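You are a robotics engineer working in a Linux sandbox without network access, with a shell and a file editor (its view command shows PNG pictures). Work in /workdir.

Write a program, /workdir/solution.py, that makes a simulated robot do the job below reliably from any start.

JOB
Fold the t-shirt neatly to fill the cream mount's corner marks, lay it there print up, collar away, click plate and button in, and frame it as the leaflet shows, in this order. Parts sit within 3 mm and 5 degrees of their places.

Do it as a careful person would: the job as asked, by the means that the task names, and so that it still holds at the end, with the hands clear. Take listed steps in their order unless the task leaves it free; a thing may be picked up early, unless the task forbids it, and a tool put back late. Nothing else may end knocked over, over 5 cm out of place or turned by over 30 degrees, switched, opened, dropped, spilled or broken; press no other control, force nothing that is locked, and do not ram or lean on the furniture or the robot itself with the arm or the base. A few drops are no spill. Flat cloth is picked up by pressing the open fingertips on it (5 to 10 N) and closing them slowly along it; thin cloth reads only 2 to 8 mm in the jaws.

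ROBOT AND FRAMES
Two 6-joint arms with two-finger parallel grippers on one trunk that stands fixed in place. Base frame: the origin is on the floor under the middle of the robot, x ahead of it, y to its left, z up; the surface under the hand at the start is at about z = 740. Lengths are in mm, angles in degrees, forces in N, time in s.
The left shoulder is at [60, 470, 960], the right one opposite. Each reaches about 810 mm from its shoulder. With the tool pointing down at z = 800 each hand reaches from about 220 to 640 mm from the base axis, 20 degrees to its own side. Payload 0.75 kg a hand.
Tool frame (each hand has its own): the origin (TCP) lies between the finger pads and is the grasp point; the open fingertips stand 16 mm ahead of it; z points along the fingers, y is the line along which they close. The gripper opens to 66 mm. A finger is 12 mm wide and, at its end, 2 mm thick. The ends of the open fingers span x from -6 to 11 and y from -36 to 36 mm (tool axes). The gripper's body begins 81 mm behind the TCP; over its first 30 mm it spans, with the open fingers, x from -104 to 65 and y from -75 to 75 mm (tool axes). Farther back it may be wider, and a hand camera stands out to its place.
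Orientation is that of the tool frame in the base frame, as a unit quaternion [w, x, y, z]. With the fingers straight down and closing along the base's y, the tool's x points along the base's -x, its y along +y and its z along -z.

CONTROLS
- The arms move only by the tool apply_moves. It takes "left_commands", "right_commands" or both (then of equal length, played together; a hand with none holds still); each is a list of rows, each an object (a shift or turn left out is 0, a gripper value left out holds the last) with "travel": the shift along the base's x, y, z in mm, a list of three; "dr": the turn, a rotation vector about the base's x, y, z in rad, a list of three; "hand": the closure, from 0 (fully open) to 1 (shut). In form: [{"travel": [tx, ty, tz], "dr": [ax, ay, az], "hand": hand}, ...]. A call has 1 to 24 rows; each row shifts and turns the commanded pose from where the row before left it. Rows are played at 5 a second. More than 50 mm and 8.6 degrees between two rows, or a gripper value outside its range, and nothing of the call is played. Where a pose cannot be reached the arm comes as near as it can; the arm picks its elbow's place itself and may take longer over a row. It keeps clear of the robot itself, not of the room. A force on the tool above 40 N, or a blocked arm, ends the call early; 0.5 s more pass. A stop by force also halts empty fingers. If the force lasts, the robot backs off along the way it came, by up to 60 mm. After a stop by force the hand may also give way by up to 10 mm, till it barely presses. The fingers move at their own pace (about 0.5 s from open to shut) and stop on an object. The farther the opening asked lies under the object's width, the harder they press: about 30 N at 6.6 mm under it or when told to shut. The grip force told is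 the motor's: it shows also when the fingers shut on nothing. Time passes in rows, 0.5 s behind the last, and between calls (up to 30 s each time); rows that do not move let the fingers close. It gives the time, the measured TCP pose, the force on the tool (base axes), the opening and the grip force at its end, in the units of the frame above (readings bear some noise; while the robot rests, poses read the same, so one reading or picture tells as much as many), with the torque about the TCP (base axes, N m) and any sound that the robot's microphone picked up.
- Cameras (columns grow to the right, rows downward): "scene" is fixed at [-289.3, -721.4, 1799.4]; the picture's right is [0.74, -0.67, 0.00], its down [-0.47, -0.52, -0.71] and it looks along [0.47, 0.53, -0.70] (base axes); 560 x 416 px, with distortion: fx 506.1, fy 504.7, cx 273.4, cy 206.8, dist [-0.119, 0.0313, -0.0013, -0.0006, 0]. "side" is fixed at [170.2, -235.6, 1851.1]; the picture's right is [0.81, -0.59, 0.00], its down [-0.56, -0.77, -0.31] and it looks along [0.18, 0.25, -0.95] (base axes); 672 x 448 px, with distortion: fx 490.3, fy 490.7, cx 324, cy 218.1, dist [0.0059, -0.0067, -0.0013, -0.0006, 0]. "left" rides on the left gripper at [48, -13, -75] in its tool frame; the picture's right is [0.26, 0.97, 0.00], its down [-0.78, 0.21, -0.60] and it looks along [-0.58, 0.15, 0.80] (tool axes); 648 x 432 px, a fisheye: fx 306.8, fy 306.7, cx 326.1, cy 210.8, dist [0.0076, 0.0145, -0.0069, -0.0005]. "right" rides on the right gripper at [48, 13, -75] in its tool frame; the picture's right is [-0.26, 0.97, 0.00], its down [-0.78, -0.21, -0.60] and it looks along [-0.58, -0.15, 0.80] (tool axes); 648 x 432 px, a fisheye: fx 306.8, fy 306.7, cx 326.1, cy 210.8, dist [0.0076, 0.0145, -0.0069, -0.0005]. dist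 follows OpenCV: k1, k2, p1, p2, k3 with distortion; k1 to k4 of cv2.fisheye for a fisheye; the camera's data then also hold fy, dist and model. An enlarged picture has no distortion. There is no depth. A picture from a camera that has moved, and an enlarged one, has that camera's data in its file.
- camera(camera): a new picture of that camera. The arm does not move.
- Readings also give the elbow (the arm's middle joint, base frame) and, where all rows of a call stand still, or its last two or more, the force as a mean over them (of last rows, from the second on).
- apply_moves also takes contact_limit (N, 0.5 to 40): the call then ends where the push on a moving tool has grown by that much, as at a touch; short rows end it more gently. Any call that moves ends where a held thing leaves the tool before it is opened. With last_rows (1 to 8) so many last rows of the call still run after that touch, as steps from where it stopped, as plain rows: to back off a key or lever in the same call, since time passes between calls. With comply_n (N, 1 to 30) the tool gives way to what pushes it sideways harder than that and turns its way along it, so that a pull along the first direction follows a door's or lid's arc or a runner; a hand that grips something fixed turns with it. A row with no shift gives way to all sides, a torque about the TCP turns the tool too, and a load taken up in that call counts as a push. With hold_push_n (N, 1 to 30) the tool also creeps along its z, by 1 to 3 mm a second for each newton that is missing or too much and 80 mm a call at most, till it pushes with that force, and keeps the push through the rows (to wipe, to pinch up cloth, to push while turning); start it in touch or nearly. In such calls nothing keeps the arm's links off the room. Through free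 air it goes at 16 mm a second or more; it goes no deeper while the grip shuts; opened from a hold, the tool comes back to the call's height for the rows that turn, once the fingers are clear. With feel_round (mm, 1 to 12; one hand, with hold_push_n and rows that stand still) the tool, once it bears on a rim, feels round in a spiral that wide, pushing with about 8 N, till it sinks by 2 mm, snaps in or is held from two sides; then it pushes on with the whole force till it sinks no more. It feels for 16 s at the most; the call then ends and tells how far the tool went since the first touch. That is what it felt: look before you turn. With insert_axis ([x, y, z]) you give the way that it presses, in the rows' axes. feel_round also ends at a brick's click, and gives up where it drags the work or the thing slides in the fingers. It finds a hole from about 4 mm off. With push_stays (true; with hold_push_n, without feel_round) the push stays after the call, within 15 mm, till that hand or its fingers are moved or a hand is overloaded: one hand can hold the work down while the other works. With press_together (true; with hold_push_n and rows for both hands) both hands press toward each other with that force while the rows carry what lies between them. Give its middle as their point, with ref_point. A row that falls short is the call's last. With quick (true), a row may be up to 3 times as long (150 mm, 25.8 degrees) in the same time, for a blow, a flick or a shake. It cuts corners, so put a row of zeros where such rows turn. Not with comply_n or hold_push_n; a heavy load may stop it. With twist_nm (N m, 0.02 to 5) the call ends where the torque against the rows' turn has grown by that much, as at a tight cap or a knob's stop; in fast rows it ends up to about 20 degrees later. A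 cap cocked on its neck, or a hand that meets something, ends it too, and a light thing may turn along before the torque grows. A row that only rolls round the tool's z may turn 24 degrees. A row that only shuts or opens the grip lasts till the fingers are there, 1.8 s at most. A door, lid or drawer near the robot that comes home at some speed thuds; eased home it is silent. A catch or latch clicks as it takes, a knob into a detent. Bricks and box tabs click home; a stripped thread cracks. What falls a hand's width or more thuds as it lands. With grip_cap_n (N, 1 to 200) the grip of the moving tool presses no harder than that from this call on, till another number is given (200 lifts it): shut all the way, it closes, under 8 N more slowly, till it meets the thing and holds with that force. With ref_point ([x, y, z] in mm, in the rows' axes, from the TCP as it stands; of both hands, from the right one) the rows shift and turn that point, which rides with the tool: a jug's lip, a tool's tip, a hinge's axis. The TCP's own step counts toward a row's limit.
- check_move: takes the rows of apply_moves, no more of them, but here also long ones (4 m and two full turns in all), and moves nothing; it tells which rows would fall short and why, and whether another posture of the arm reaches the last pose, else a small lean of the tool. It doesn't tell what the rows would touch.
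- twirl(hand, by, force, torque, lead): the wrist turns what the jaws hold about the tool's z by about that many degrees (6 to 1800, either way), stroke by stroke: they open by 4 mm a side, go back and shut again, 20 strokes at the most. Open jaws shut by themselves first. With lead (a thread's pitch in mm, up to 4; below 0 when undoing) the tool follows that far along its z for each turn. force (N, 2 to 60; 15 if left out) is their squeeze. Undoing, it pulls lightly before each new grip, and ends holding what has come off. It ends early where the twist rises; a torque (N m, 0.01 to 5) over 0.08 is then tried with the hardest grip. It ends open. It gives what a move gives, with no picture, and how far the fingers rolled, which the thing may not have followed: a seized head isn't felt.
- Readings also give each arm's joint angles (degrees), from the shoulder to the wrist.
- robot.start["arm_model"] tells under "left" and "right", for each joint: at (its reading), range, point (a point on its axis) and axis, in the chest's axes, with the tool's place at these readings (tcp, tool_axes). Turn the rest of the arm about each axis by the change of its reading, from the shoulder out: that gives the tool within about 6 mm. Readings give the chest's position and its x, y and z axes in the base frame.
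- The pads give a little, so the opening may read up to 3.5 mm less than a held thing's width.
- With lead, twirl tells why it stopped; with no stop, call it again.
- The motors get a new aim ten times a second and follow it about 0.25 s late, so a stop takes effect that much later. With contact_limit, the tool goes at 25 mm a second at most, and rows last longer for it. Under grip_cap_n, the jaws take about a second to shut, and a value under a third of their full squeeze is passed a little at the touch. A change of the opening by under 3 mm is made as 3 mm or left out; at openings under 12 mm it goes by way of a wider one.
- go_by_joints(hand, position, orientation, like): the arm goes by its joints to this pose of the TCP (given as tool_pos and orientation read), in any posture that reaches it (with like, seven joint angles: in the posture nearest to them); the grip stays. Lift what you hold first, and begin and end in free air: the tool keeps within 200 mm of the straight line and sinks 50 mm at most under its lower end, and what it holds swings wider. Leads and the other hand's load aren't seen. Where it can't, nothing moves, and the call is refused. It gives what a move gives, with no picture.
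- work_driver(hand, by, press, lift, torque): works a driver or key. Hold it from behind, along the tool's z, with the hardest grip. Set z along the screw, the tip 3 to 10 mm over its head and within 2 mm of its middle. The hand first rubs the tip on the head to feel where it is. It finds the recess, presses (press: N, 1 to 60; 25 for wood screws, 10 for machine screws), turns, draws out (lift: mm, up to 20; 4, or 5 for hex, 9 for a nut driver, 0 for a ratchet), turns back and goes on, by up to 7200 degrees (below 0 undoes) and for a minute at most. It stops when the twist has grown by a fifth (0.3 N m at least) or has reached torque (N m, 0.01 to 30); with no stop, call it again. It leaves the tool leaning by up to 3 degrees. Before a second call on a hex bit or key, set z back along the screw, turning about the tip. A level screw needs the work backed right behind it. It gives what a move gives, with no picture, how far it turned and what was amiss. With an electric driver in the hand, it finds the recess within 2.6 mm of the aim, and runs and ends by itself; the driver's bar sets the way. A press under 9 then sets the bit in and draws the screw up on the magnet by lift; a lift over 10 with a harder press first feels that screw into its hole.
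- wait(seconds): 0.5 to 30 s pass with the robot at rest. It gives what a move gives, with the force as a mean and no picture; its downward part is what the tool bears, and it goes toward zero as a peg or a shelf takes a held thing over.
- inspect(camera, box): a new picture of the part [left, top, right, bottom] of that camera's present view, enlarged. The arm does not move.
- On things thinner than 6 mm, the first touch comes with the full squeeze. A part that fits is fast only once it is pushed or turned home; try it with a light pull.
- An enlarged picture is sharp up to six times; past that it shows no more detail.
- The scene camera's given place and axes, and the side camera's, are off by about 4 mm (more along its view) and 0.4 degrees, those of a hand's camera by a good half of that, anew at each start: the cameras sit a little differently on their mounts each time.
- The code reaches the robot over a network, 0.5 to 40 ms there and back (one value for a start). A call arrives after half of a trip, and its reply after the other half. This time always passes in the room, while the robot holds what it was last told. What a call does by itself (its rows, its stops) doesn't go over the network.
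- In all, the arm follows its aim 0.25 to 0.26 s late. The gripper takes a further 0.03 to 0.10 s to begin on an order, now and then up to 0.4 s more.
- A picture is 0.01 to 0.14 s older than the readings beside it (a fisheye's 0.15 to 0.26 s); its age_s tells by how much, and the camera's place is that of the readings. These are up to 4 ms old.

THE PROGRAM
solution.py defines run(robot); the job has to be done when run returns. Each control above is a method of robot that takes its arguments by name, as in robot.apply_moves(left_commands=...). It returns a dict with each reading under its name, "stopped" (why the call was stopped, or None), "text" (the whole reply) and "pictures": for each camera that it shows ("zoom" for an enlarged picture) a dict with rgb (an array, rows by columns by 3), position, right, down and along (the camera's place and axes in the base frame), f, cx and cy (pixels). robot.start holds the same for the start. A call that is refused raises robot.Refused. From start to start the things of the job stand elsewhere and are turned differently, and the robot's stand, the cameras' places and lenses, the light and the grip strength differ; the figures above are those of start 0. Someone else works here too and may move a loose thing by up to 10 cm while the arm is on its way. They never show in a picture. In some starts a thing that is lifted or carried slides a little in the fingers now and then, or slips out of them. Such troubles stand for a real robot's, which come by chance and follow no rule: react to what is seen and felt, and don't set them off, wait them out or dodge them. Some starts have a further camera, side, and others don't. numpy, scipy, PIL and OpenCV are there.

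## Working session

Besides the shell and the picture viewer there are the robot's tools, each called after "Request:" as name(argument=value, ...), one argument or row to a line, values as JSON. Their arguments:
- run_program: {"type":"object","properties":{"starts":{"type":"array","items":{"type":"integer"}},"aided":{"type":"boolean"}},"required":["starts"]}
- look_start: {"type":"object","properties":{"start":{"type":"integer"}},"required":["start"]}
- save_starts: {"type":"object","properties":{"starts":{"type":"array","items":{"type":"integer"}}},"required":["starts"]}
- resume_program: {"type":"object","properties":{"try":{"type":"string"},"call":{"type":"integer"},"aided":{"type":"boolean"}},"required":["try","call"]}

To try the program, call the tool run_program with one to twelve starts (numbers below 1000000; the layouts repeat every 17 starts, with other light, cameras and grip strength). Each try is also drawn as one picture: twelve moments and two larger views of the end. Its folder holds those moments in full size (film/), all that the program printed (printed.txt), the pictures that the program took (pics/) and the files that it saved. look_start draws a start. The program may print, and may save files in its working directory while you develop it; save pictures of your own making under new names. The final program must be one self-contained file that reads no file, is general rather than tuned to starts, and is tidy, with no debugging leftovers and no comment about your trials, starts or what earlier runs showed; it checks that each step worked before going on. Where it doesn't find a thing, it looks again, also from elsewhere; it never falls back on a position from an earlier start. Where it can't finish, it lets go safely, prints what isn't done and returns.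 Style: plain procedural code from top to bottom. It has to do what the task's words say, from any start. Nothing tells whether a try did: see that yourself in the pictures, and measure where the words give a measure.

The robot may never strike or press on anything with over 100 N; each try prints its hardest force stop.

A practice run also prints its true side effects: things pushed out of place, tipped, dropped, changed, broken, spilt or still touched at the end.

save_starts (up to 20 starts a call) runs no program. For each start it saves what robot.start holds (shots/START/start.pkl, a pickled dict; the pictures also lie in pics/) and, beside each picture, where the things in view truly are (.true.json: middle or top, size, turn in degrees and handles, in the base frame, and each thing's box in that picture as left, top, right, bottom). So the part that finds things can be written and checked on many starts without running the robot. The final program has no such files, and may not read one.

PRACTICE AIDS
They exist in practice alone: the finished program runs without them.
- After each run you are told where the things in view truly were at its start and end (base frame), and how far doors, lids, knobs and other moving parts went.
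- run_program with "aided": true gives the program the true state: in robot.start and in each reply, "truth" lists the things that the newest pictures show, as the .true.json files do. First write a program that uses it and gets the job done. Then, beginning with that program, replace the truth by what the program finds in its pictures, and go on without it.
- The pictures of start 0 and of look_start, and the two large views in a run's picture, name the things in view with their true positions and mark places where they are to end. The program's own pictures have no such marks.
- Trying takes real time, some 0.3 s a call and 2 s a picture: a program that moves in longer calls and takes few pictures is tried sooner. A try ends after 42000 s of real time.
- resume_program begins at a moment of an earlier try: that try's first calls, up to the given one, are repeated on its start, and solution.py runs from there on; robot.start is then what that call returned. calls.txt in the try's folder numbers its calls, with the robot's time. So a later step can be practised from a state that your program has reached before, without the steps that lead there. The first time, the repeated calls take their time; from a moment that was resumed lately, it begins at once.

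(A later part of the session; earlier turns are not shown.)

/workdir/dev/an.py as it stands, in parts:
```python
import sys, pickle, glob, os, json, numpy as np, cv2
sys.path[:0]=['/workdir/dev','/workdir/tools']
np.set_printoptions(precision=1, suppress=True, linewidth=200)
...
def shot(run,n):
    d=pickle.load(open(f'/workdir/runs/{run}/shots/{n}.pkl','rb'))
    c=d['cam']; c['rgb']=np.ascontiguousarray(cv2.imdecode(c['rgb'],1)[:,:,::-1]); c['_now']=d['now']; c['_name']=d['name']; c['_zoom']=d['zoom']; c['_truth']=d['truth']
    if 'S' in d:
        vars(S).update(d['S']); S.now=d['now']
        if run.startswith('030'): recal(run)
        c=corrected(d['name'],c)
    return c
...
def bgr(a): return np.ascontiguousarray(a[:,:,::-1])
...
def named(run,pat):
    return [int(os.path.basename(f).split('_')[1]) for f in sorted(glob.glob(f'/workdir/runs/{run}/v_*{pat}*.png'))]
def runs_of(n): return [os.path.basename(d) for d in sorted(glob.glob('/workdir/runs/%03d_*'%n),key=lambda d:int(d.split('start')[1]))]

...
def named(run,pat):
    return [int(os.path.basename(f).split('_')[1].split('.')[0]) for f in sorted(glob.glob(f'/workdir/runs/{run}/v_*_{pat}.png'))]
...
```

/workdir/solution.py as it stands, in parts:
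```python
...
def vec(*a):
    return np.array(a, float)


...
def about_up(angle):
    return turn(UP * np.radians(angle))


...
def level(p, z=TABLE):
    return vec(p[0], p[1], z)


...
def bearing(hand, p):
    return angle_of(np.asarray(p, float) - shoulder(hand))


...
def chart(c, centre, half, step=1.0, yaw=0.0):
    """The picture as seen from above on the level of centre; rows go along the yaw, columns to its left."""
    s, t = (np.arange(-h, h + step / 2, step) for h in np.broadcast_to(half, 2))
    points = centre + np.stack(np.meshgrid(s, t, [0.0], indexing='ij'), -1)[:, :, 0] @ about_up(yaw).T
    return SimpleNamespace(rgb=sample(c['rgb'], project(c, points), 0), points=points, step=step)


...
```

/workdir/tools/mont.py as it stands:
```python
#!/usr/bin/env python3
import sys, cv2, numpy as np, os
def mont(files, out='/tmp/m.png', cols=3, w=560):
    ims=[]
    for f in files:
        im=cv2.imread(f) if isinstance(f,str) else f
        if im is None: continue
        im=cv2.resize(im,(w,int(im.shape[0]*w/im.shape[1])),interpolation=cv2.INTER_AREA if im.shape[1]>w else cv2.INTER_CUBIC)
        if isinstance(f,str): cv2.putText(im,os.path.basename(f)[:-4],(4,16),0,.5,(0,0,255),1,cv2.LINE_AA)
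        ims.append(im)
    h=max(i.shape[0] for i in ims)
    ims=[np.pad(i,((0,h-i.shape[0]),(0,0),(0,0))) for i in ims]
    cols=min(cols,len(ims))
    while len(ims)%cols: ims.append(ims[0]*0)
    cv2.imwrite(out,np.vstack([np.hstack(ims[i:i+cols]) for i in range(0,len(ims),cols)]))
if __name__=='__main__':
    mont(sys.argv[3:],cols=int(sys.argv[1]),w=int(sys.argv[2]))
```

View /tmp/m.png

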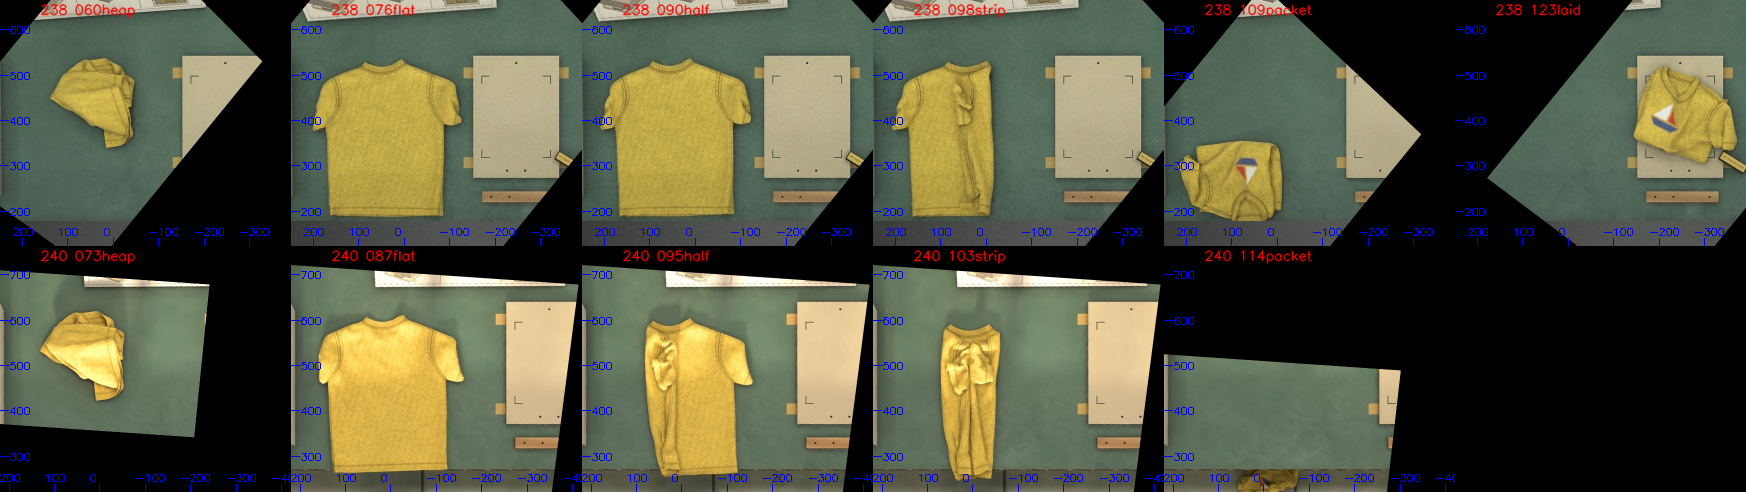

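```bash
cd /workdir && cat > /tmp/a.py <<'E'
exec(open('/workdir/dev/an.py').read())
import re
ims=[]
for run in runs_of(34):
    ns=named(run,'heap')
    if not ns: continue
    c=shot(run,ns[-1]); log=open(f'/workdir/runs/{run}/log.txt').read()
    m=re.findall(r'^heap \[(.*?)\] (\S+)',log,re.M)[-1]; corner=vec(*map(float,m[0].split())); yaw=float(m[1])
    ta=re.findall(r'^truthA \[(.*?)\]',log,re.M)
    if not ta: continue
    ta=vec(*map(float,ta[-1].split()))
    R=about_up(yaw)
    ch=chart(c,level(corner+R@vec(80,-75,0),765),(110,100),0.5,yaw); im=bgr(ch.rgb)[::-1,::-1].copy()
    def px(x,y): return (int((25-y)*2),int((190-x)*2))
    cv2.circle(im,px(*ta[:2]),4,(0,0,255),1); cv2.drawMarker(im,px(58,-113),(255,0,0),0,8,1)
    hem=re.findall(r'^hem .*',log,re.M)
    cv2.putText(im,run[9:]+' y%.0f b%.0f '%(yaw,bearing('right',corner+R@vec(58,-113,0)))+(hem[-1] if hem else ''),(3,14),0,.45,(0,0,255),1,cv2.LINE_AA)
    ims.append(im)
    L=log.split('\n'); k=[i for i,l in enumerate(L) if l.startswith('hem')]
    if k: print(run, ta, *[re.sub(r'.*\| r','r',l)[:60] for l in L[k[0]-3:k[0]] if l.startswith('#')])
mont(ims[:8],cols=4,w=401)
E
python3 /tmp/a.py; grep -l "def run" runs/0{10,11,12,13,14,15,16,17,18,19,20}_*/solution.py 2>/dev/null | head -30; ls old
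```

```text
034_start238 [  68.3 -138.3   30. ] #69 apply_moves {'left_commands': 4} real 39.7/430 t=82.2 |  r [467, -17, 785] e[0.3, 1.3, 0.2] F[-11, -12, 1] g29.1 r [467, -18, 810] e[0.1, 1.0, -0.2] F[-1, 0, -6] g1.8
034_start239 [  69.  -137.1   30. ] r [540, 21, 784] e[-2.1, -3.9, -1.3] F[2, 3, 3] g31.0 r [544, 26, 786] e[1.9, 0.8, 0.5] F[-18, -18, 2] g31.0 r [543, 29, 804] e[0.3, 4.4, -5.9] F[0, -2, -5] g0.0
034_start240 [  70.7 -138.1   30. ] #80 apply_moves {'left_commands': 3} real 43.6/443 t=100.1 | r [548, -27, 856] e[-1.5, 0.2, 70.8] F[-8, -7, 0] g31.7 ['ri r [550, -27, 816] e[0.1, -0.6, 6.4] F[-2, -1, -6] g1.9
034_start241 [  72.  -139.1   30. ] #61 apply_moves {'left_commands': 3} real 36.1/398 t=78.7 |  r [489, 70, 784] e[-0.2, -2.6, -1.0] F[1, 2, 4] g30.9 r [490, 76, 806] e[0.8, 2.8, -3.8] F[0, -1, -6] g0.0
034_start242 [  78.6 -137.1   29. ] r [530, -78, 785] e[-0.0, 1.8, -0.3] F[-16, -14, 2] g29.8 r [534, -78, 814] e[3.8, 1.6, 4.3] F[-1, -1, -2] g0.0
034_start244 [  68.7 -136.1   30. ] r [515, -70, 787] e[-1.2, 0.6, 2.3] F[1, 1, 3] g28.8 r [517, -70, 808] e[0.4, 1.0, -1.5] F[4, 4, -4] g0.0
034_start246 [  78.3 -134.8   26. ] r [469, -83, 785] e[-1.6, 2.1, -0.3] F[0, 2, 2] g31.2 r [473, -85, 808] e[2.8, -0.6, -2.2] F[-1, 1, -5] g0.0
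034_start247 [  71.9 -137.6   30. ] r [597, -13, 783] e[2.6, -2.9, -1.6] F[14, 12, -3] g31.3 r [594, -8, 810] e[-0.3, 2.9, 0.5] F[4, 4, -6] g0.0
034_start250 [  66.8 -135.    30. ] r [493, 73, 782] e[-2.6, -2.1, -2.5] F[-2, -4, 3] g30.9 r [494, 77, 783] e[-0.9, 1.6, -1.7] F[9, 12, -2] g30.9 r [495, 77, 809] e[-0.1, 1.2, -1.2] F[-1, -2, -6] g0.0
034_start253 [  70.1 -143.4   30. ] r [530, -72, 785] e[2.7, -0.4, 0.2] F[-16, -12, 1] g29.1 r [525, -72, 808] e[-2.3, -0.1, -1.6] F[1, 0, -6] g0.0
runs/010_start1/solution.py
runs/010_start103/solution.py
runs/010_start120/solution.py
runs/010_start137/solution.py
runs/010_start154/solution.py
runs/010_start171/solution.py
runs/010_start18/solution.py
runs/010_start188/solution.py
runs/010_start35/solution.py
runs/010_start52/solution.py
runs/010_start69/solution.py
runs/010_start86/solution.py
runs/011_start1/solution.py
runs/011_start103/solution.py
runs/011_start120/solution.py
runs/011_start137/solution.py
runs/011_start154/solution.py
runs/011_start171/solution.py
runs/011_start18/solution.py
runs/011_start188/solution.py
runs/011_start35/solution.py
runs/011_start52/solution.py
runs/011_start69/solution.py
runs/011_start86/solution.py
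runs/012_start188/solution.py
runs/013_start188/solution.py
runs/014_start188/solution.py
runs/015_start188/solution.py
runs/016_start188/solution.py
runs/017_start188/solution.py
dev1
x_common.py
```

View /tmp/m.png

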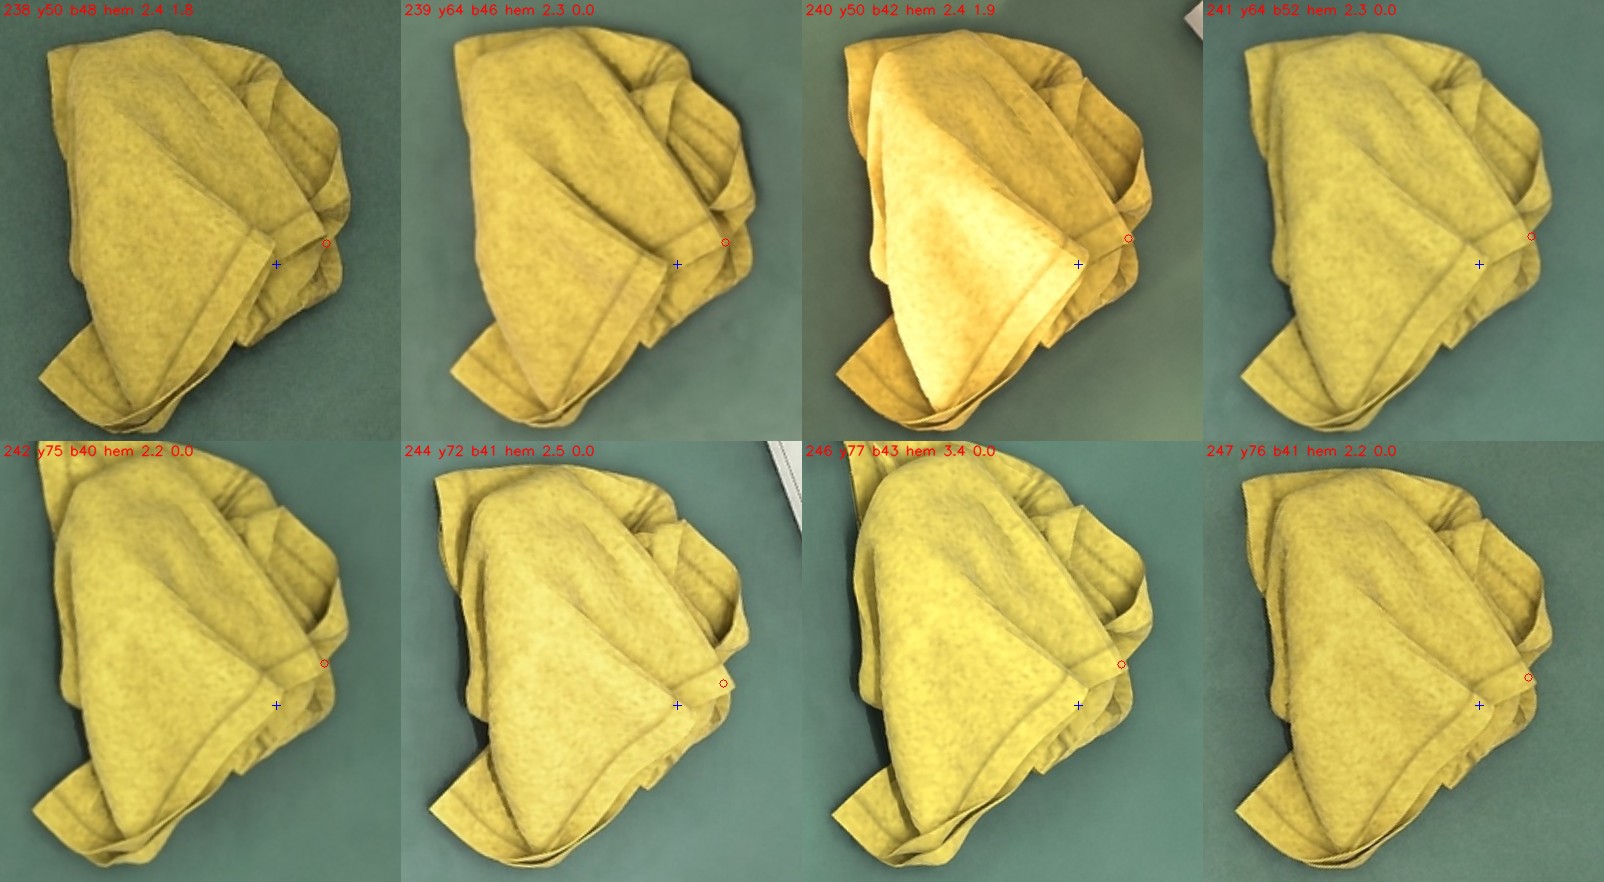

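```bash
cd /workdir && ls runs | cut -d_ -f1 | uniq -c | tr '\n' ' '; for r in 005 006 007 008 009 010; do d=$(ls -d runs/${r}_* | head -1); echo "=== $d"; awk '/^def run/,0' $d/solution.py | head -40 | cut -c1-220; done
```

```text
      1 002       1 003       1 005       2 006       1 007      12 008      11 009      12 010      12 011       1 012       1 013       1 014       1 015       1 016       1 017       1 018       1 019       1 020       1 021       1 022       1 023       4 024       1 025       1 026       1 027       1 028       3 029      12 030      10 031       2 032       7 033      12 034 === runs/005_start11
def run(r):
    dev_begin(r); keep_cams()
    go_both((way([300,380,1020],attitude(0)),way([300,-380,1020],attitude(0))))
    t=shirt()
    snap('heap','side',t['centre'],150); snap('heap','scene',t['centre'],150)
    snap('mount','side',[495,-253,749],220); snap('mount','scene',[495,-253,749],200)
    B=np.array(t['own_corners'][1])+[8,12,0]; B[2]=TABLE
    R=lean_for('right',B,yaw=0,least=0); say(R)
    go('right',way(B+[0,0,100],R,40),way(B+[0,0,25]))
    snap('over','scene',B,100); snap('over','side',B,100); picture('right')
    go('right',way(B+[0,0,-15],speed=25),contact_limit=6)
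    snap('touch','scene',B,100); picture('right')
    go('right',way(rows=3),way(opening=0,rows=10),way(rows=2),hold_push_n=7)
    snap('shut','scene',B,100); picture('right')
    go('right',way(B+[0,0,60],speed=100)); shirt()
    snap('lift','scene',t['centre'],200); picture('right')
    go('right',way(B+[0,0,200],speed=100)); shirt()
    snap('lift','scene',[480,30,850],250)
    go('right',way(B+[0,0,420],speed=100)); shirt()
    snap('lift','scene',[450,30,950],350); snap('lift','side',[450,30,950],350)
=== runs/006_start11
def run(r):
    dev_begin(r); keep_cams(); t=shirt()
    swap=start_no()!=11
    hA,hB=('right','left') if swap else ('left','right')
    A=np.array(t['own_corners'][0])+[-8,6,-10]
    B=np.array(t['own_corners'][1])+[8,5,0]; B[2]=TABLE
    RA=within_reach(hA,A,attitude(70 if not swap else -110+180)); RB=within_reach(hB,B,attitude(0))
    go_both((way([300,330,1020],attitude(0)),way([300,-330,1020],attitude(0))))
    go(hB,way(B+[0,0,100],RB,36),way(B+[0,0,15]),way(B+[0,0,-6],speed=60))
    go(hB,way(rows=1),way(opening=0,rows=5),way(rows=1),hold_push_n=7)
    side=1 if hB=='left' else -1
    go(hB,way(B+[-10,0,30]),way(B+[-50,side*50,40],attitude(0,(10,-side*30))))
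    t=shirt(); A=np.array(t['own_corners'][0])+[-8,6,-10]
    snap('B','scene',t['centre'],200)
    go(hA,way(A+[0,0,100],RA,30),way(A+[0,0,20]),way(A,speed=60)); picture(hA)
    snap('A','scene',A,100); shirt()
    go(hA,way(opening=0,rows=3),way(rows=2),way(A+[0,0,50])); shirt(); picture(hA)
    snap('A','scene',A,150)
    yc=50
    go_both((way([450,yc+90,1000],attitude(90,(20,-20))),way([450,yc-90,1000],attitude(90 if swap else -90,(20,20)))),(way([480,yc+115,1180]),way([480,yc-115,1180])))
    shirt(); snap('up','scene',[450,30,950],350); snap('up','side',[450,30,950],350)
=== runs/007_start28
def run(r):
    dev_begin(r,'006_start28',12)
    yc=45
    RL,RR=attitude(90,(20,-20)),attitude(90,(20,20))
    def both(x,z,w=122,speed=200): return (way([x,yc+w,z],RL,speed=speed),way([x,yc-w,z],RR,speed=speed))
    go_both(both(480,1130)); shirt(); snap('up','scene',[450,30,950],350)
    go_both(both(600,1100),both(610,1070),both(520,950),both(430,840),both(320,755)); shirt()
    snap('down','side',[480,45,740],350);snap('down','scene',[480,45,740],350)
    go_both((way(opening=40),way(opening=40)),both(290,775),(way([290,380,1000]),way([290,-380,1000]))); shirt()
    snap('flat','side',[480,45,740],300);snap('flat','scene',[480,45,740],300)
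    robot.wait(seconds=2); robot.wait(seconds=2); shirt()
=== runs/008_start1
def run(r):
    dev_begin(r); keep_cams()
    go_both((way([200,600,1100],attitude(0)),way([200,-700,1100],attitude(0))))
    H=S.truth['holder']['centre']; M=vec(H[0]+162,H[1],749)
    for cam in ('side','scene'):
        snap('mount',cam,M,190)
        for dx in (-100,100):
            for dy in (-60,60): snap('mount',cam,M+[dx,dy,0],80)
        snap('holder',cam,H,110)
        for n in ('plate','button'): snap(n,cam,S.truth[n]['centre'],55)
        snap('frame',cam,S.truth['frame']['centre'],240)
    rng=np.random.default_rng(1)
    for (dx,dy,z,yaw,lean) in [(-30,0,950,0,(0,0)),(-30,0,880,0,(0,0)),(-30,0,830,0,(0,0)),(-110,0,800,0,(0,0)),(-110,0,900,0,(0,0)),(-110,0,800,0,(0,0)),(-30,0,880,45,(0,0)),(0,-30,880,90,(0,0)),(0,30,880,-90,(0,0)),(0,
        go('right',way([M[0]+dx,M[1]+dy,z],attitude(yaw,lean),speed=240),way(rows=1)); picture('right')
    go('right',way([200,-700,1100],attitude(0)))
    for (x,y,z,yaw,lean) in [(400,-50,950,-60,(20,-30)),(400,-80,880,-90,(10,-40)),(350,-80,900,-45,(20,-40))]:
        go('left',way([x,y,z],attitude(yaw,lean),speed=240),way(rows=1)); picture('left')
=== runs/009_start1
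def run(r):
    dev_begin(r); keep_cams(); layout_truth(); t=shirt()
    v=start_no()//17
    go_both((way([250,520,1020],attitude(0)),way([300,-330,1020],attitude(0))))
    if v>=8:
        F=S.truth['frame']; c=np.array(F['centre']); a=np.radians(F['yaw']); ex=vec(np.cos(a),np.sin(a),0); ey=np.cross(UP,ex)
        if ex[1]<0: ex=-ex
        if ey[0]>0: ey=-ey
        P=c+ex*103.5 if v!=10 else c+ey*143.5
        n=ex if v!=10 else ey
        yaw=(np.degrees(np.arctan2(n[1],n[0]))-90+90)%180-90
        P[2]=788-(36 if v!=9 else 22)
        go('left',way(P+[0,0,100],attitude(yaw),45),way(P,speed=100),way(rows=1)); picture('left')
        go('left',way(opening=0)); picture('left'); robot.wait(seconds=.5)
        go('left',way(P+[0,0,90],speed=60)); robot.wait(seconds=1); say(S.truth['frame']); picture('left'); snap('fr','scene',c,250)
        go('left',way(P+[-100,-100,160],speed=150),way(P+[-100,-100,160],attitude(yaw-30))); robot.wait(seconds=3); say(S.truth['frame']); picture('left'); snap('fr','scene',c+[-100,-100,100],250)
        return
    B=np.array(t['own_corners'][1])+[8,8,0]
    pinch('right',B,attitude(0))
    if v<5:
        yaw=[0,180,0,0,45][v]; R=attitude(yaw,(0,0)); x=430
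        go('right',way([x,60,1000]),way([x,120,1185],R),way(rows=3)); shirt(); snap('hang','scene',[x,100,950],300); snap('hang','side',[x,100,950],300)
        if v==2: go('right',way([x,190,1150]),way([x,100,1000]),way([x,-200,775]))
        elif v==3: go('right',way([x,190,1150]),way([x,100,1000]),way([x,-60,880]))
        else: go('right',way([x,150,1130]),way([x,-200,775]))
    elif v==5: go('right',way([400,-50,800]),way([400,-230,790]))
    elif v==6: go('right',way([350,-20,900]),way([300,-230,850]))
    elif v==7: go('right',way([450,0,900]),way([520,-260,800]))
    shirt(); snap('laid','side',[450,0,750],300)
=== runs/010_start1
def run(r):
    dev_begin(r); keep_cams(); layout_truth(); v=start_no()//17
    park(); shift_part('plate',[420,-450]); t=shirt(); yc=20
    B=np.array(t['own_corners'][1])+[8,5,0]
    if v<6:
        pinch('left',B,0)
        go('left',way(flat(B,770)+[-10,0,0]),way(flat(B,780)+[-50,50,0],attitude(0,(10,-30))))
        t=shirt(); A=np.array(t['own_corners'][0])+[-8,6,-10]
        go('right',way(A+[0,0,100],within_reach('right',A,attitude(70)),30,speed=245),way(A+[0,0,20]),way(A,speed=60),way(opening=0),way(A+[0,0,50])); shirt()
        RL,RR=attitude([0,90,-45,0,0,0][v]*(1 if v!=1 else .8),(20,-20)),attitude([0,90,45,90,90,90][v],(20,20))
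        def both(x,z,w=122,speed=200,**k): return (way([x,yc+w,z],RL,speed=speed,**k),way([x,yc-w,z],RR,speed=speed,**k))
        go_both(both(450,950,90),both(480,1130),both(480,1130,rows=3)); shirt(); snap('up','scene',[480,yc,950],300); snap('up','side',[480,yc,950],300)
        if v<3: go_both(both(600,1100),both(610,1070),both(520,950),both(430,840),both(320,755))
        elif v==3: go_both(both(640,1100),both(640,1000),both(500,850),both(310,755))
        elif v==4: go_both(both(400,1100),both(400,1100,rows=3),both(600,1000,speed=245),both(520,860,speed=245),both(320,755))
        else:
            go_both(both(380,1100),both(380,1100,rows=3))
            P=plan([dict(zip(HANDS,l)) for l in (both(600,1050,speed=245),both(480,850,speed=245),both(400,800,speed=245))])
            play({h:p[2::3]+p[-1:] for h,p in P.items()},quick=True); go_both(both(320,755))
        shirt(); top('down'); let_go(HANDS,30,(-10,10,0)); park(); shirt(); top('flat')
    else:
        pinch('right',B,0)
        to={6:(-30,-50),7:(-30,-50),8:(-30,-50),9:(-150,60),10:(-150,60),11:(-40,-200)}[v]
        go('right',way(flat(B,770)+[-10,0,0]),way(flat(B,775)+[*to,0],attitude(30,(10,30))))
        t=shirt(); snap('B','scene',t['centre'],200); A0=np.array(t['own_corners'][0])
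        yaw,off,op,lean={6:(-45,(-10,10,-12),45,(0,0)),7:(0,(-10,0,-12),36,(0,0)),8:(-90,(-2,10,-12),36,(0,0)),9:(45,(-5,5,-10),30,(-10,10)),10:(0,(-8,2,-10),30,(0,15)),11:(-45,(-10,10,-15),45,(0,0))}[v]
        A=A0+off
        go('left',way(A+[0,0,100],within_reach('left',A,attitude(yaw,lean)),op,speed=245),way(A+[0,0,20]),way(A,speed=60)); picture('left'); shirt()
        go('left',way(opening=0),way(A+[0,0,50])); shirt(); snap('A','scene',A,150)
        RL,RR=attitude(0,(20,-20)),attitude(0,(20,20))
        def both(x,z,w=122,speed=200,**k): return (way([x,yc+w,z],RL,speed=speed,**k),way([x,yc-w,z],RR,speed=speed,**k))
        go_both(both(420,950,90),both(340,1130),both(330,1130,rows=3)); shirt(); snap('up','scene',[340,yc,950],300)
        go_both(both(340,1070),both(430,950),both(520,840),both(630,755)); shirt(); top('down'); let_go(HANDS,30,(0,10,0)); park(); shirt(); top('flat')
```

```bash
cd /workdir && for d in runs/010_start{1,18,35,52} runs/011_start{1,18}; do echo $d; grep -E "^shirt" $d/log.txt $d/printed.txt 2>/dev/null | head -4 | sed -E "s/.*own_corners//" | cut -c1-130; done; tools/l 34 239 | sed -n '/^heap/,/^hem/p' | cut -c1-200; tools/l 34 238 | awk '/^#/{print $1,$2,$0}' | grep -oE "^#[0-9]+ [^ ]+|real [0-9./]+|t=[0-9.]+" | paste - - - 2>/dev/null | tail -3
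```

```text
runs/010_start1
': [[569.0, 24.0, 775.0], [417.0, 22.0, 742.0], [499.0, 168.0, 741.0], [588.0, 41.0, 767.0]], 'neck': [579.0, 28.0, 742.0], 'lies_
': [[550.0, 19.0, 770.0], [366.0, 83.0, 767.0], [500.0, 170.0, 741.0], [576.0, 35.0, 768.0]], 'neck': [567.0, 20.0, 742.0], 'lies_
': [[534.0, 16.0, 780.0], [366.0, 84.0, 767.0], [500.0, 170.0, 741.0], [600.0, 33.0, 746.0]], 'neck': [565.0, 16.0, 742.0], 'lies_
': [[476.0, -92.0, 1123.0], [472.0, 140.0, 1120.0], [456.0, 166.0, 864.0], [460.0, -112.0, 858.0]], 'neck': [517.0, 19.0, 813.0], 
runs/010_start18
': [[569.0, 24.0, 775.0], [417.0, 23.0, 742.0], [499.0, 169.0, 741.0], [588.0, 41.0, 767.0]], 'neck': [579.0, 28.0, 742.0], 'lies_
': [[548.0, 19.0, 772.0], [367.0, 86.0, 764.0], [500.0, 170.0, 741.0], [572.0, 34.0, 768.0]], 'neck': [565.0, 20.0, 742.0], 'lies_
': [[527.0, 17.0, 777.0], [366.0, 87.0, 765.0], [501.0, 170.0, 741.0], [596.0, 29.0, 745.0]], 'neck': [561.0, 15.0, 742.0], 'lies_
': [[477.0, -97.0, 1123.0], [471.0, 135.0, 1121.0], [441.0, 169.0, 856.0], [458.0, -95.0, 862.0]], 'neck': [503.0, 15.0, 809.0], '
runs/010_start35
': [[569.0, 24.0, 775.0], [417.0, 22.0, 742.0], [499.0, 168.0, 741.0], [588.0, 41.0, 767.0]], 'neck': [579.0, 28.0, 742.0], 'lies_
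': [[549.0, 19.0, 770.0], [363.0, 83.0, 764.0], [500.0, 170.0, 741.0], [575.0, 35.0, 768.0]], 'neck': [566.0, 20.0, 742.0], 'lies_
': [[533.0, 15.0, 775.0], [363.0, 84.0, 765.0], [500.0, 170.0, 741.0], [602.0, 30.0, 744.0]], 'neck': [567.0, 16.0, 742.0], 'lies_
': [[474.0, -97.0, 1118.0], [470.0, 141.0, 1118.0], [453.0, 149.0, 866.0], [458.0, -107.0, 862.0]], 'neck': [511.0, 13.0, 813.0], 
runs/010_start52
': [[569.0, 24.0, 775.0], [417.0, 22.0, 742.0], [499.0, 168.0, 741.0], [588.0, 41.0, 767.0]], 'neck': [579.0, 28.0, 742.0], 'lies_
': [[550.0, 19.0, 772.0], [365.0, 85.0, 765.0], [499.0, 170.0, 741.0], [573.0, 34.0, 768.0]], 'neck': [567.0, 21.0, 742.0], 'lies_
': [[531.0, 18.0, 778.0], [364.0, 86.0, 766.0], [501.0, 170.0, 741.0], [597.0, 28.0, 743.0]], 'neck': [563.0, 14.0, 743.0], 'lies_
': [[477.0, -98.0, 1122.0], [468.0, 138.0, 1121.0], [450.0, 157.0, 865.0], [449.0, -100.0, 868.0]], 'neck': [507.0, 12.0, 814.0], 
runs/011_start1
': [[569.0, 24.0, 775.0], [417.0, 22.0, 742.0], [499.0, 168.0, 741.0], [588.0, 41.0, 767.0]], 'neck': [579.0, 28.0, 742.0], 'lies_
': [[553.0, 19.0, 770.0], [371.0, 80.0, 763.0], [499.0, 169.0, 741.0], [578.0, 36.0, 768.0]], 'neck': [569.0, 21.0, 742.0], 'lies_
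': [[305.0, -95.0, 749.0], [312.0, 142.0, 751.0], [551.0, 185.0, 742.0], [550.0, -142.0, 741.0]], 'neck': [637.0, 6.0, 742.0], 'li
': [[315.0, 11.0, 749.0], [317.0, 48.0, 750.0], [530.0, 55.0, 755.0], [517.0, -25.0, 764.0]], 'neck': [624.0, -7.0, 742.0], 'lies_
runs/011_start18
': [[569.0, 24.0, 775.0], [417.0, 23.0, 742.0], [499.0, 169.0, 741.0], [588.0, 41.0, 767.0]], 'neck': [579.0, 28.0, 742.0], 'lies_
': [[551.0, 19.0, 770.0], [370.0, 82.0, 765.0], [500.0, 170.0, 741.0], [576.0, 35.0, 768.0]], 'neck': [567.0, 21.0, 742.0], 'lies_
': [[307.0, -86.0, 744.0], [310.0, 151.0, 749.0], [548.0, 198.0, 743.0], [554.0, -118.0, 741.0]], 'neck': [641.0, 23.0, 742.0], 'l
': [[317.0, 31.0, 757.0], [320.0, 78.0, 747.0], [531.0, 58.0, 754.0], [555.0, 1.0, 753.0]], 'neck': [640.0, 17.0, 742.0], 'lies_op
heap [415.5 22.9 745. ] 63.7 170 [1.8 3.8]
#46 inspect side real 1.6/142
#47 inspect side real 0.9/143
truthA [ 69. -137.1 30. ] B [-0.2 -1.7 -3. ]
#48 {left: 16} real 8.3/152 t=57.0 | l [426, 26, 829] e[-2.7, -1.9, -1.1] F[-13, 15, 0] g35.7
#49 {left: 2} real 2.2/154 t=57.9 | l [433, 27, 756] e[3.8, -0.8, -0.7] F[1, -2, 3] g35.7
#50 {left: 1} real 6.9/161 t=58.6 | l [431, 29, 752] e[1.8, 0.7, -5.0] F[14, -17, -5] g35.7
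#51 {left: 1} real 8.5/169 t=59.4 | l [428, 27, 758] e[-0.8, -0.5, 1.1] F[15, -16, -5] g35.7
#52 {left: 10, hold_push_n: 7, insert_axis: [0, 0, -1]} real 63.1/232 t=62.7 | l [430, 20, 741] e[1.4, -8.0, 5.6] F[3, -5, 10] g2.3
pinch [(left, ([428.8, 27.8, 740. ]), ([ 1.4, -8. , 0.6]), 2.3)]
#53 {left: 2} real 23.3/256 t=63.6 | l [431, 24, 755] e[1.2, 4.3, -7.7] F[13, -16, -4] g2.3
#54 {left: 3} real 37.1/293 t=64.8 | l [375, 86, 778] e[-1.8, 7.1, -2.5] F[8, -9, -5] g2.3
#55 {right: 19} real 166.3/459 t=69.2 | r [540, 21, 784] e[-2.1, -3.9, -1.3] F[2, 3, 3] g31.0
#56 {right: 1} real 29.9/489 t=70.1 | r [544, 26, 786] e[1.9, 0.8, 0.5] F[-18, -18, 2] g31.0
#57 {right: 6} real 81.0/570 t=72.2 | r [543, 29, 804] e[0.3, 4.4, -5.9] F[0, -2, -5] g0.0
hem 2.3 0.0
#122 {right:	real 5.5/2193	t=202.2
#123 inspect	real 1.2/2194	#124 inspect
real 0.9/2195		
```

```bash
cd /workdir && tools/l 34 240 | sed -n '/^flat/,/^strip/p' | grep -v inspect | cut -c1-250; tools/o 34 'flat,half,strip' z-40,370,-200,200 3 0.7 240
```

```text
flat [267.3 4.6 745. ] 0.9 90037 [ 1.9 8.5 14.9] [[125, 131, 134, 153, 136], [129, 129, 130, 157, 134]]
#88 {left: 18, right: 18} real 11.6/1006 t=124.3 | l [523, 140, 830] e[0.2, -6.1, -0.1] F[-13, 9, 0] g30.2 | r [306, 126, 830] e[5.0, -2.1, -0.3] F[-10, -21, 0] g29.8
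#89 {left: 2, right: 2} real 8.2/1015 t=125.3 | l [523, 147, 755] e[0.6, 0.9, -1.7] F[1, -2, 4] g30.2 | r [300, 129, 756] e[-0.9, 0.8, -1.0] F[1, 3, 4] g29.8
#90 {left: 10, right: 10, hold_push_n: 7, insert_axis: [0, 0, -1]} real 278.9/1293 t=133.3 | l [526, 140, 742] e[3.6, -6.2, 7.1] F[-4, 3, 11] g5.8 | r [306, 138, 746] e[4.5, 10.0, 10.7] F[-5, -12, 11] g6.2
pinch [(left, ([522.9, 146.4, 740. ]), ([ 3.6, -6.2, 2.1]), 5.8), (right, ([301.3, 128. , 740. ]), ([ 4.5, 10. , 5.7]), 6.2)]
#91 {left: 2, right: 2} real 38.1/1332 t=134.7 | l [523, 143, 753] e[-3.3, 3.1, -10.9] F[4, -4, -6] g2.9 | r [304, 129, 749] e[-1.8, -9.4, -18.7] F[9, 20, -5] g2.9
#92 {left: 9, right: 9} real 68.3/1400 t=137.2 | l [520, 21, 755] e[-2.2, 1.1, -0.9] F[4, -3, 3] g2.9 | r [302, 34, 754] e[0.2, -4.6, -1.7] F[1, 3, 2] g2.9
#93 {left: 4, right: 4} real 56.3/1456 t=139.2 | l [516, 25, 783] e[-0.4, -0.7, -2.0] F[15, -15, -4] g25.9 | r [298, 29, 782] e[-2.4, 0.2, -2.4] F[6, 12, -5] g25.9
#94 {left: 18, right: 18} real 14.8/1471 t=143.4 | l [172, 644, 1044] e[2.3, 3.6, 4.1] F[-2, -4, -5] g25.9 | r [170, -637, 1039] e[0.4, 2.9, -1.1] F[-3, 5, -6] g25.9
half [258.7 4.3 745. ] 0.9 65800 [ 4. 11.3 25.8] [[47, 65, 73, 76, 73], [128, 124, 123, 152, 130]]
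#96 {left: 18, right: 18} real 12.3/1485 t=147.8 | l [295, -116, 829] e[-1.9, 0.4, -1.1] F[-7, 18, 0] g28.8 | r [518, -131, 834] e[-0.9, -2.6, 3.9] F[-18, -12, 1] g29.0
#97 {left: 2, right: 2} real 4.6/1490 t=148.8 | l [297, -115, 758] e[0.6, 0.8, 1.2] F[0, -3, 4] g28.8 | r [519, -130, 754] e[0.1, -1.7, -2.7] F[3, 2, 3] g29.0
#98 {left: 10, right: 10, hold_push_n: 7, insert_axis: [0, 0, -1]} real 166.3/1656 t=156.6 | l [301, -124, 742] e[4.7, -7.8, 6.8] F[-2, 5, 11] g4.3 | r [523, -121, 744] e[3.9, 6.6, 8.6] F[-9, -6, 10] g3.4
pinch [(left, ([ 296.6, -116.3, 740. ]), ([ 4.7, -7.8, 1.8]), 4.3), (right, ([ 518.8, -128.1, 740. ]), ([3.9, 6.6, 3.6]), 3.4)]
#99 {left: 2, right: 2} real 30.0/1686 t=158.1 | l [300, -120, 752] e[-1.7, 4.5, -12.1] F[10, -19, -5] g2.4 | r [518, -127, 754] e[-4.7, -5.2, -12.0] F[15, 11, -6] g3.1
#100 {left: 8, right: 8} real 38.9/1725 t=160.4 | l [294, -25, 752] e[-0.2, 4.8, -3.8] F[1, -2, 1] g2.4 | r [515, -8, 756] e[1.1, -3.8, 0.4] F[2, 3, 4] g3.1
#101 {left: 4, right: 4} real 97.8/1823 t=166.5 | l [291, -24, 785] e[-1.7, -1.8, -0.6] F[5, -12, -5] g26.4 | r [509, -13, 778] e[1.3, -3.0, -6.9] F[20, 17, -5] g26.2
#102 {left: 19, right: 19} real 11.8/1835 t=171.0 | l [170, 638, 1044] e[0.5, -2.2, 4.2] F[-2, -4, -5] g26.4 | r [170, -641, 1042] e[0.2, -0.8, 2.0] F[-2, 5, -7] g26.2
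strip [251.3 -8.4 745. ] 2.6 38670 [ 9.3 29.5 36.7] [[55, 69, 72, 70, 64], [36, 44, 51, 60, 66]]
```

View /tmp/m.png

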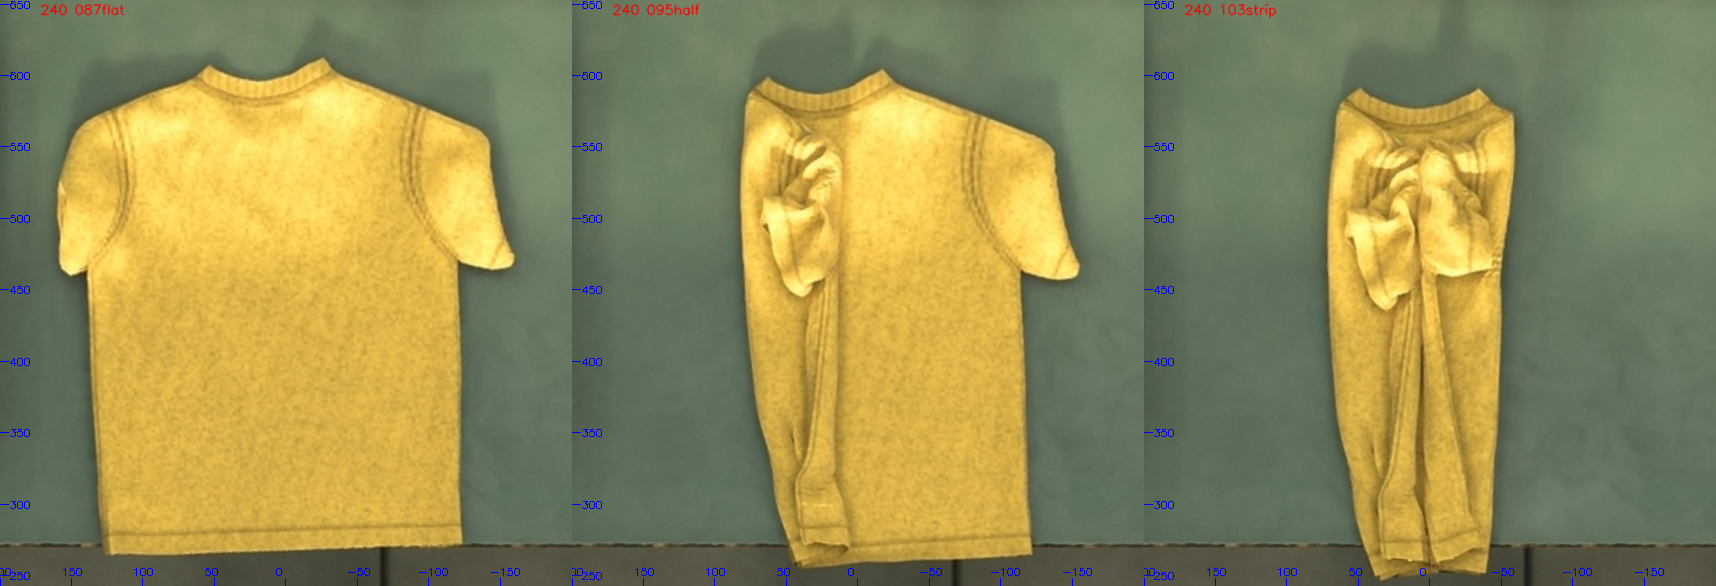

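```bash
cd /workdir && for r in 011_start188 012_start188 018_start188; do d=$(ls -d runs/${r}* | head -1); echo "=== $d"; awk '/^def run/,0' $d/solution.py | head -42 | cut -c1-240; done; ls runs/01[2-9]_* -d; ls runs/011_start188 runs/018*/ | tr '\n' ' '
```

```text
=== runs/011_start188
def run(r):
    dev_begin(r); keep_cams(); layout_truth(); v=start_no()//17
    park(); shift_part('plate',[420,-450]); spread()
    mode=v%4; k=v//4
    op=[16,24,16][k]; hf=[.8,.8,1.0][k]; F=74
    if mode!=0: let_go(HANDS,[16,30,24][k],(0,0,0)); park(); top('flat')
    o,u,w=axes_of()
    def P(a,d,h,z=0): return o+u*a+w*d*SG[h]+UP*z
    if mode==0:
        go('right',way(at('right'),attitude(0,(0,25))))
        carry({'left':P(0,2*F-119,'left',14)},{'left':43*hf}); let_go(['left'],op,(0,-8,0)); aside('left')
        carry({'right':P(0,2*F-119,'right',14)},{'right':43*hf},R={'right':attitude(0)}); let_go(['right'],op,(0,-8,0)); park(); top('hems')
    if mode in(0,1):
        for h in HANDS:
            pinch(h,P(255,148,h),-SG[h]*15); carry({h:P(255,2*F-148,h,20)},{h:74*hf}); let_go([h],op,(0,0,0)); aside(h)
        park(); top('sleeves')
    if mode==1:
        c=np.array(shirt()['own_corners'])
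        for h,C in zip(HANDS,c[[1,0]]):
            pinch(h,C+u*12-w*6*SG[h],0); carry({h:P(10,2*F-119,h,14)},{h:43*hf}); let_go([h],op,(0,-8,0)); aside(h)
        park(); top('hems')
    if mode>=2:
        for h,g in (HANDS,HANDS[::-1]):
            a=[12,45][mode-2]; d=[119,123][mode-2]
            pinch(h,P(255,148,h),-SG[h]*15); pinch(g,P(a,d,h),0)
            carry({h:P(255,2*F-148,h,20),g:P(a,2*F-d,h,14)},{h:74*hf,g:(d-F)*hf}); let_go(HANDS,op,(0,0,0)); park(); top('side')
    shirt()
    for h in HANDS:
        Q=P(312,64,h); pinch(h,Q,bearing(h,Q))
    carry({h:P(5,64,h,22) for h in HANDS},{h:130 for h in HANDS},8,R={h:attitude(-SG[h]*35,(0,-SG[h]*20)) for h in HANDS},speed=180)
    top('held'); let_go(HANDS,op+6,(-10,5,0)); park(); shirt(); top('packet'); snap('packet','scene',P(90,0,'left'),170)
=== runs/012_start188
def run_no(): return int(os.path.basename(os.getcwd()).split('_')[0])
def true_mount(): layout_truth(); return vec(*S.truth['holder']['centre'][:2],749)+[177.4,0,0]
def quick_fix():
    import importlib.util
    g={}; src=open('/tmp/pnp.py').read().split("if __name__")[0]; exec(src,g)
    S.fix={k:np.zeros(6) for k in S.cams}; S.M=true_mount()
    x=g['fit'](view('side',S.M,170),S.M,np.zeros(6)); S.fix['side']=x[0]; say('fix',x[:4])
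def look(name,centre=(460,30,745),half=230,z=745):
    c=view('side',centre,half); cv2.imwrite('v_%03d_%s_side.png'%(robot.n,name),c['rgb'][:,:,::-1]); return cloth_outline(c,z)
def box_of(L,toward=0):
    (cx,cy),(a,b),ang=cv2.minAreaRect(L[:,:2].astype(np.float32)); ang=nearest(ang,toward,90)
    u=heading(ang); w=np.cross(UP,u); s,t=L@u,L@w
    o=u*(s.min()+s.max())/2+w*(t.min()+t.max())/2+TABLE*UP
    say('box',o,'ang %.1f size %.0f %.0f fill %.2f'%(ang,np.ptp(s),np.ptp(t),cv2.contourArea(L[:,:2].astype(np.float32))/np.ptp(s)/np.ptp(t))); return o,u,w,np.ptp(s),np.ptp(t)
def pinch_many(T,opening=36,rows=2,push=7,z=4):
    R={h:within_reach(h,P-3*UP,Rh) for h,(P,Rh) in T.items()}
    play(plan([{h:way(T[h][0]+60*UP,R[h],opening,speed=245) for h in T},{h:way(T[h][0]+20*UP) for h in T},{h:way(T[h][0]+z*UP,speed=80) for h in T}]))
    play(plan([{h:way(rows=3) for h in T},{h:way(opening=0,rows=rows) for h in T}]),hold_push_n=push)
    say('pinch',[(h,T[h][0],tip_of(h),gap(h)) for h in T])
def run(r):
    dev_begin(r,'011_start188',29); quick_fix(); v=run_no()-12
    o,u,w,a,b=box_of(look('strip')); o=o-u*a/2
    def P(s,d,h,z=0): return o+u*s+w*d*SG[h]+UP*z
    if v in(0,1):
        d=b/2-[12,8][v]
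        pinch_many({h:(P(12,d,h),attitude(-SG[h]*[50,0][v],(0,-SG[h]*[10,20][v]))) for h in HANDS})
        carry({h:P(a-35,d,h,25) for h in HANDS},{h:115 for h in HANDS},8,speed=180)
        top('held'); let_go(HANDS,26,(8,8,0))
    elif v==2:
        h='right'; pinch_many({h:(P(8,0,h),attitude(90))})
        carry({h:P(a-25,0,h,25)},{h:115},8,speed=180); top('held'); let_go([h],26,(12,0,0))
    park(); box_of(look('packet',z=755)); snap('packet','scene',P(a*.75,0,'left'),170); shirt()
=== runs/018_start188
def run_no(): return int(os.path.basename(os.getcwd()).split('_')[0])
def true_mount(): layout_truth(); return vec(*S.truth['holder']['centre'][:2],749)+[177.4,0,0]
def quick_fix():
    import importlib.util
    g={}; src=open('/tmp/pnp.py').read().split("if __name__")[0]; exec(src,g)
    S.fix={k:np.zeros(6) for k in S.cams}; S.M=true_mount()
    x=g['fit'](view('side',S.M,170),S.M,np.zeros(6)); S.fix['side']=x[0]; say('fix',x[:4])
def look(name,centre=(460,30,745),half=230,z=745):
    c=view('side',centre,half); cv2.imwrite('v_%03d_%s_side.png'%(robot.n,name),c['rgb'][:,:,::-1]); return cloth_outline(c,z)
def box_of(L,toward=0):
    (cx,cy),(a,b),ang=cv2.minAreaRect(L[:,:2].astype(np.float32)); ang=nearest(ang,toward,90)
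    u=heading(ang); w=np.cross(UP,u); s,t=L@u,L@w
    o=u*(s.min()+s.max())/2+w*(t.min()+t.max())/2+TABLE*UP
    say('box',o,'ang %.1f size %.0f %.0f fill %.2f'%(ang,np.ptp(s),np.ptp(t),cv2.contourArea(L[:,:2].astype(np.float32))/np.ptp(s)/np.ptp(t))); return o,u,w,np.ptp(s),np.ptp(t)
def pinch_many(T,opening=36,rows=2,push=7,z=4):
    R={h:within_reach(h,P-3*UP,Rh) for h,(P,Rh) in T.items()}
    play(plan([{h:way(T[h][0]+60*UP,R[h],opening,speed=245) for h in T},{h:way(T[h][0]+20*UP) for h in T},{h:way(T[h][0]+z*UP,speed=80) for h in T}]))
    play(plan([{h:way(rows=3) for h in T},{h:way(opening=0,rows=rows) for h in T}]),hold_push_n=push)
    say('pinch',[(h,T[h][0],tip_of(h),gap(h)) for h in T])
def scoop_pose(h,E,out,tilt,opening,outside):
    """Fingertip middle and attitude with the outer finger on the table just outside the edge point E."""
    yaw=nearest(np.degrees(np.arctan2(out[1],out[0]))-90,bearing(h,E))
    R=within_reach(h,E,attitude(yaw,-tilt*out[:2])); y=R[:,1]*np.sign(R[:,1]@out)
    return R,y
def scoop(T,tilt=25,opening=44,outside=10,slide=0,steps=2,press=4,z=TABLE):
    G={h:scoop_pose(h,E,out,tilt,opening,outside) for h,(E,out) in T.items()}
    def w(h,op,dist,dz,**k):
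        (E,out),(R,y)=T[h],G[h]; return way(flat(E,z)+out*dist+y*(-op/2)+UP*dz,R,op,**k)
    legs=[{h:w(h,opening,outside,60,speed=245) for h in T},{h:w(h,opening,outside,15) for h in T},{h:w(h,opening,outside,-press,speed=60) for h in T},{h:way(rows=1) for h in T}]
    legs+=[{h:w(h,opening*(1-s),outside-s*(outside+slide),-press) for h in T} for s in np.arange(1,steps+1)/steps]
    play(plan(legs)); say('scoop',[(h,T[h][0],tip_of(h),gap(h),force(h)) for h in T])
def run(r):
    dev_begin(r,'011_start188',29,28); quick_fix(); v=run_no()-15
    o,u,w,a,b=box_of(look('strip')); o=o-u*a/2
    def P(s,d,h,z=0): return o+u*s+w*d*SG[h]+UP*z
    if v==0:
        d=b/2-18
        scoop({h:(P(0,d,h),unit(-u+.5*SG[h]*w)) for h in HANDS},tilt=20,slide=10)
    elif v==1:
        d=b/2-12
        scoop({h:(P(14,b/2-3,h),w*SG[h]) for h in HANDS},tilt=20,slide=10)
    elif v==2:
runs/012_start188
runs/013_start188
runs/014_start188
runs/015_start188
runs/016_start188
runs/017_start188
runs/018_start188
runs/019_start18
runs/011_start188: calls.txt film film.png log.txt pics printed.txt shots solution.py state v_013_flat_side.png v_021_side_side.png v_029_side_side.png v_035_held_side.png v_038_packet_side.png v_039_packet_scene.png  runs/018_start188/: calls.txt film film.png log.txt pics printed.txt shots solution.py state v_031_strip_side.png v_034_held_side.png v_037_packet_side.png v_038_packet_scene.png 
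```

```bash
cd /workdir && cat > /tmp/a.py <<'E'
import sys,glob,cv2
sys.path.insert(0,'/workdir/tools')
from mont import mont
ims=[]
for d in sorted(glob.glob('/workdir/runs/011_*'),key=lambda d:int(d.split('start')[1])):
    s=int(d.split('start')[1]); v=s//17
    fs=[f for f in sorted(glob.glob(d+'/v_*_side.png')) if not any(k in f for k in('held','packet','flat'))]
    im=cv2.imread(fs[-1]); h,w=im.shape[:2]; im=im[h//5:h*4//5,w//5:w*4//5]; im=cv2.resize(im,(290,int(290*im.shape[0]/im.shape[1])),interpolation=cv2.INTER_AREA)
    cv2.putText(im,'mode%d op%d hf%.1f'%(v%4,[16,24,16][v//4],[.8,.8,1][v//4]),(3,14),0,.45,(0,0,255),1,cv2.LINE_AA); ims.append(im)
mont(ims,cols=4,w=290)
E
python3 /tmp/a.py
```

```text
(no output)
```

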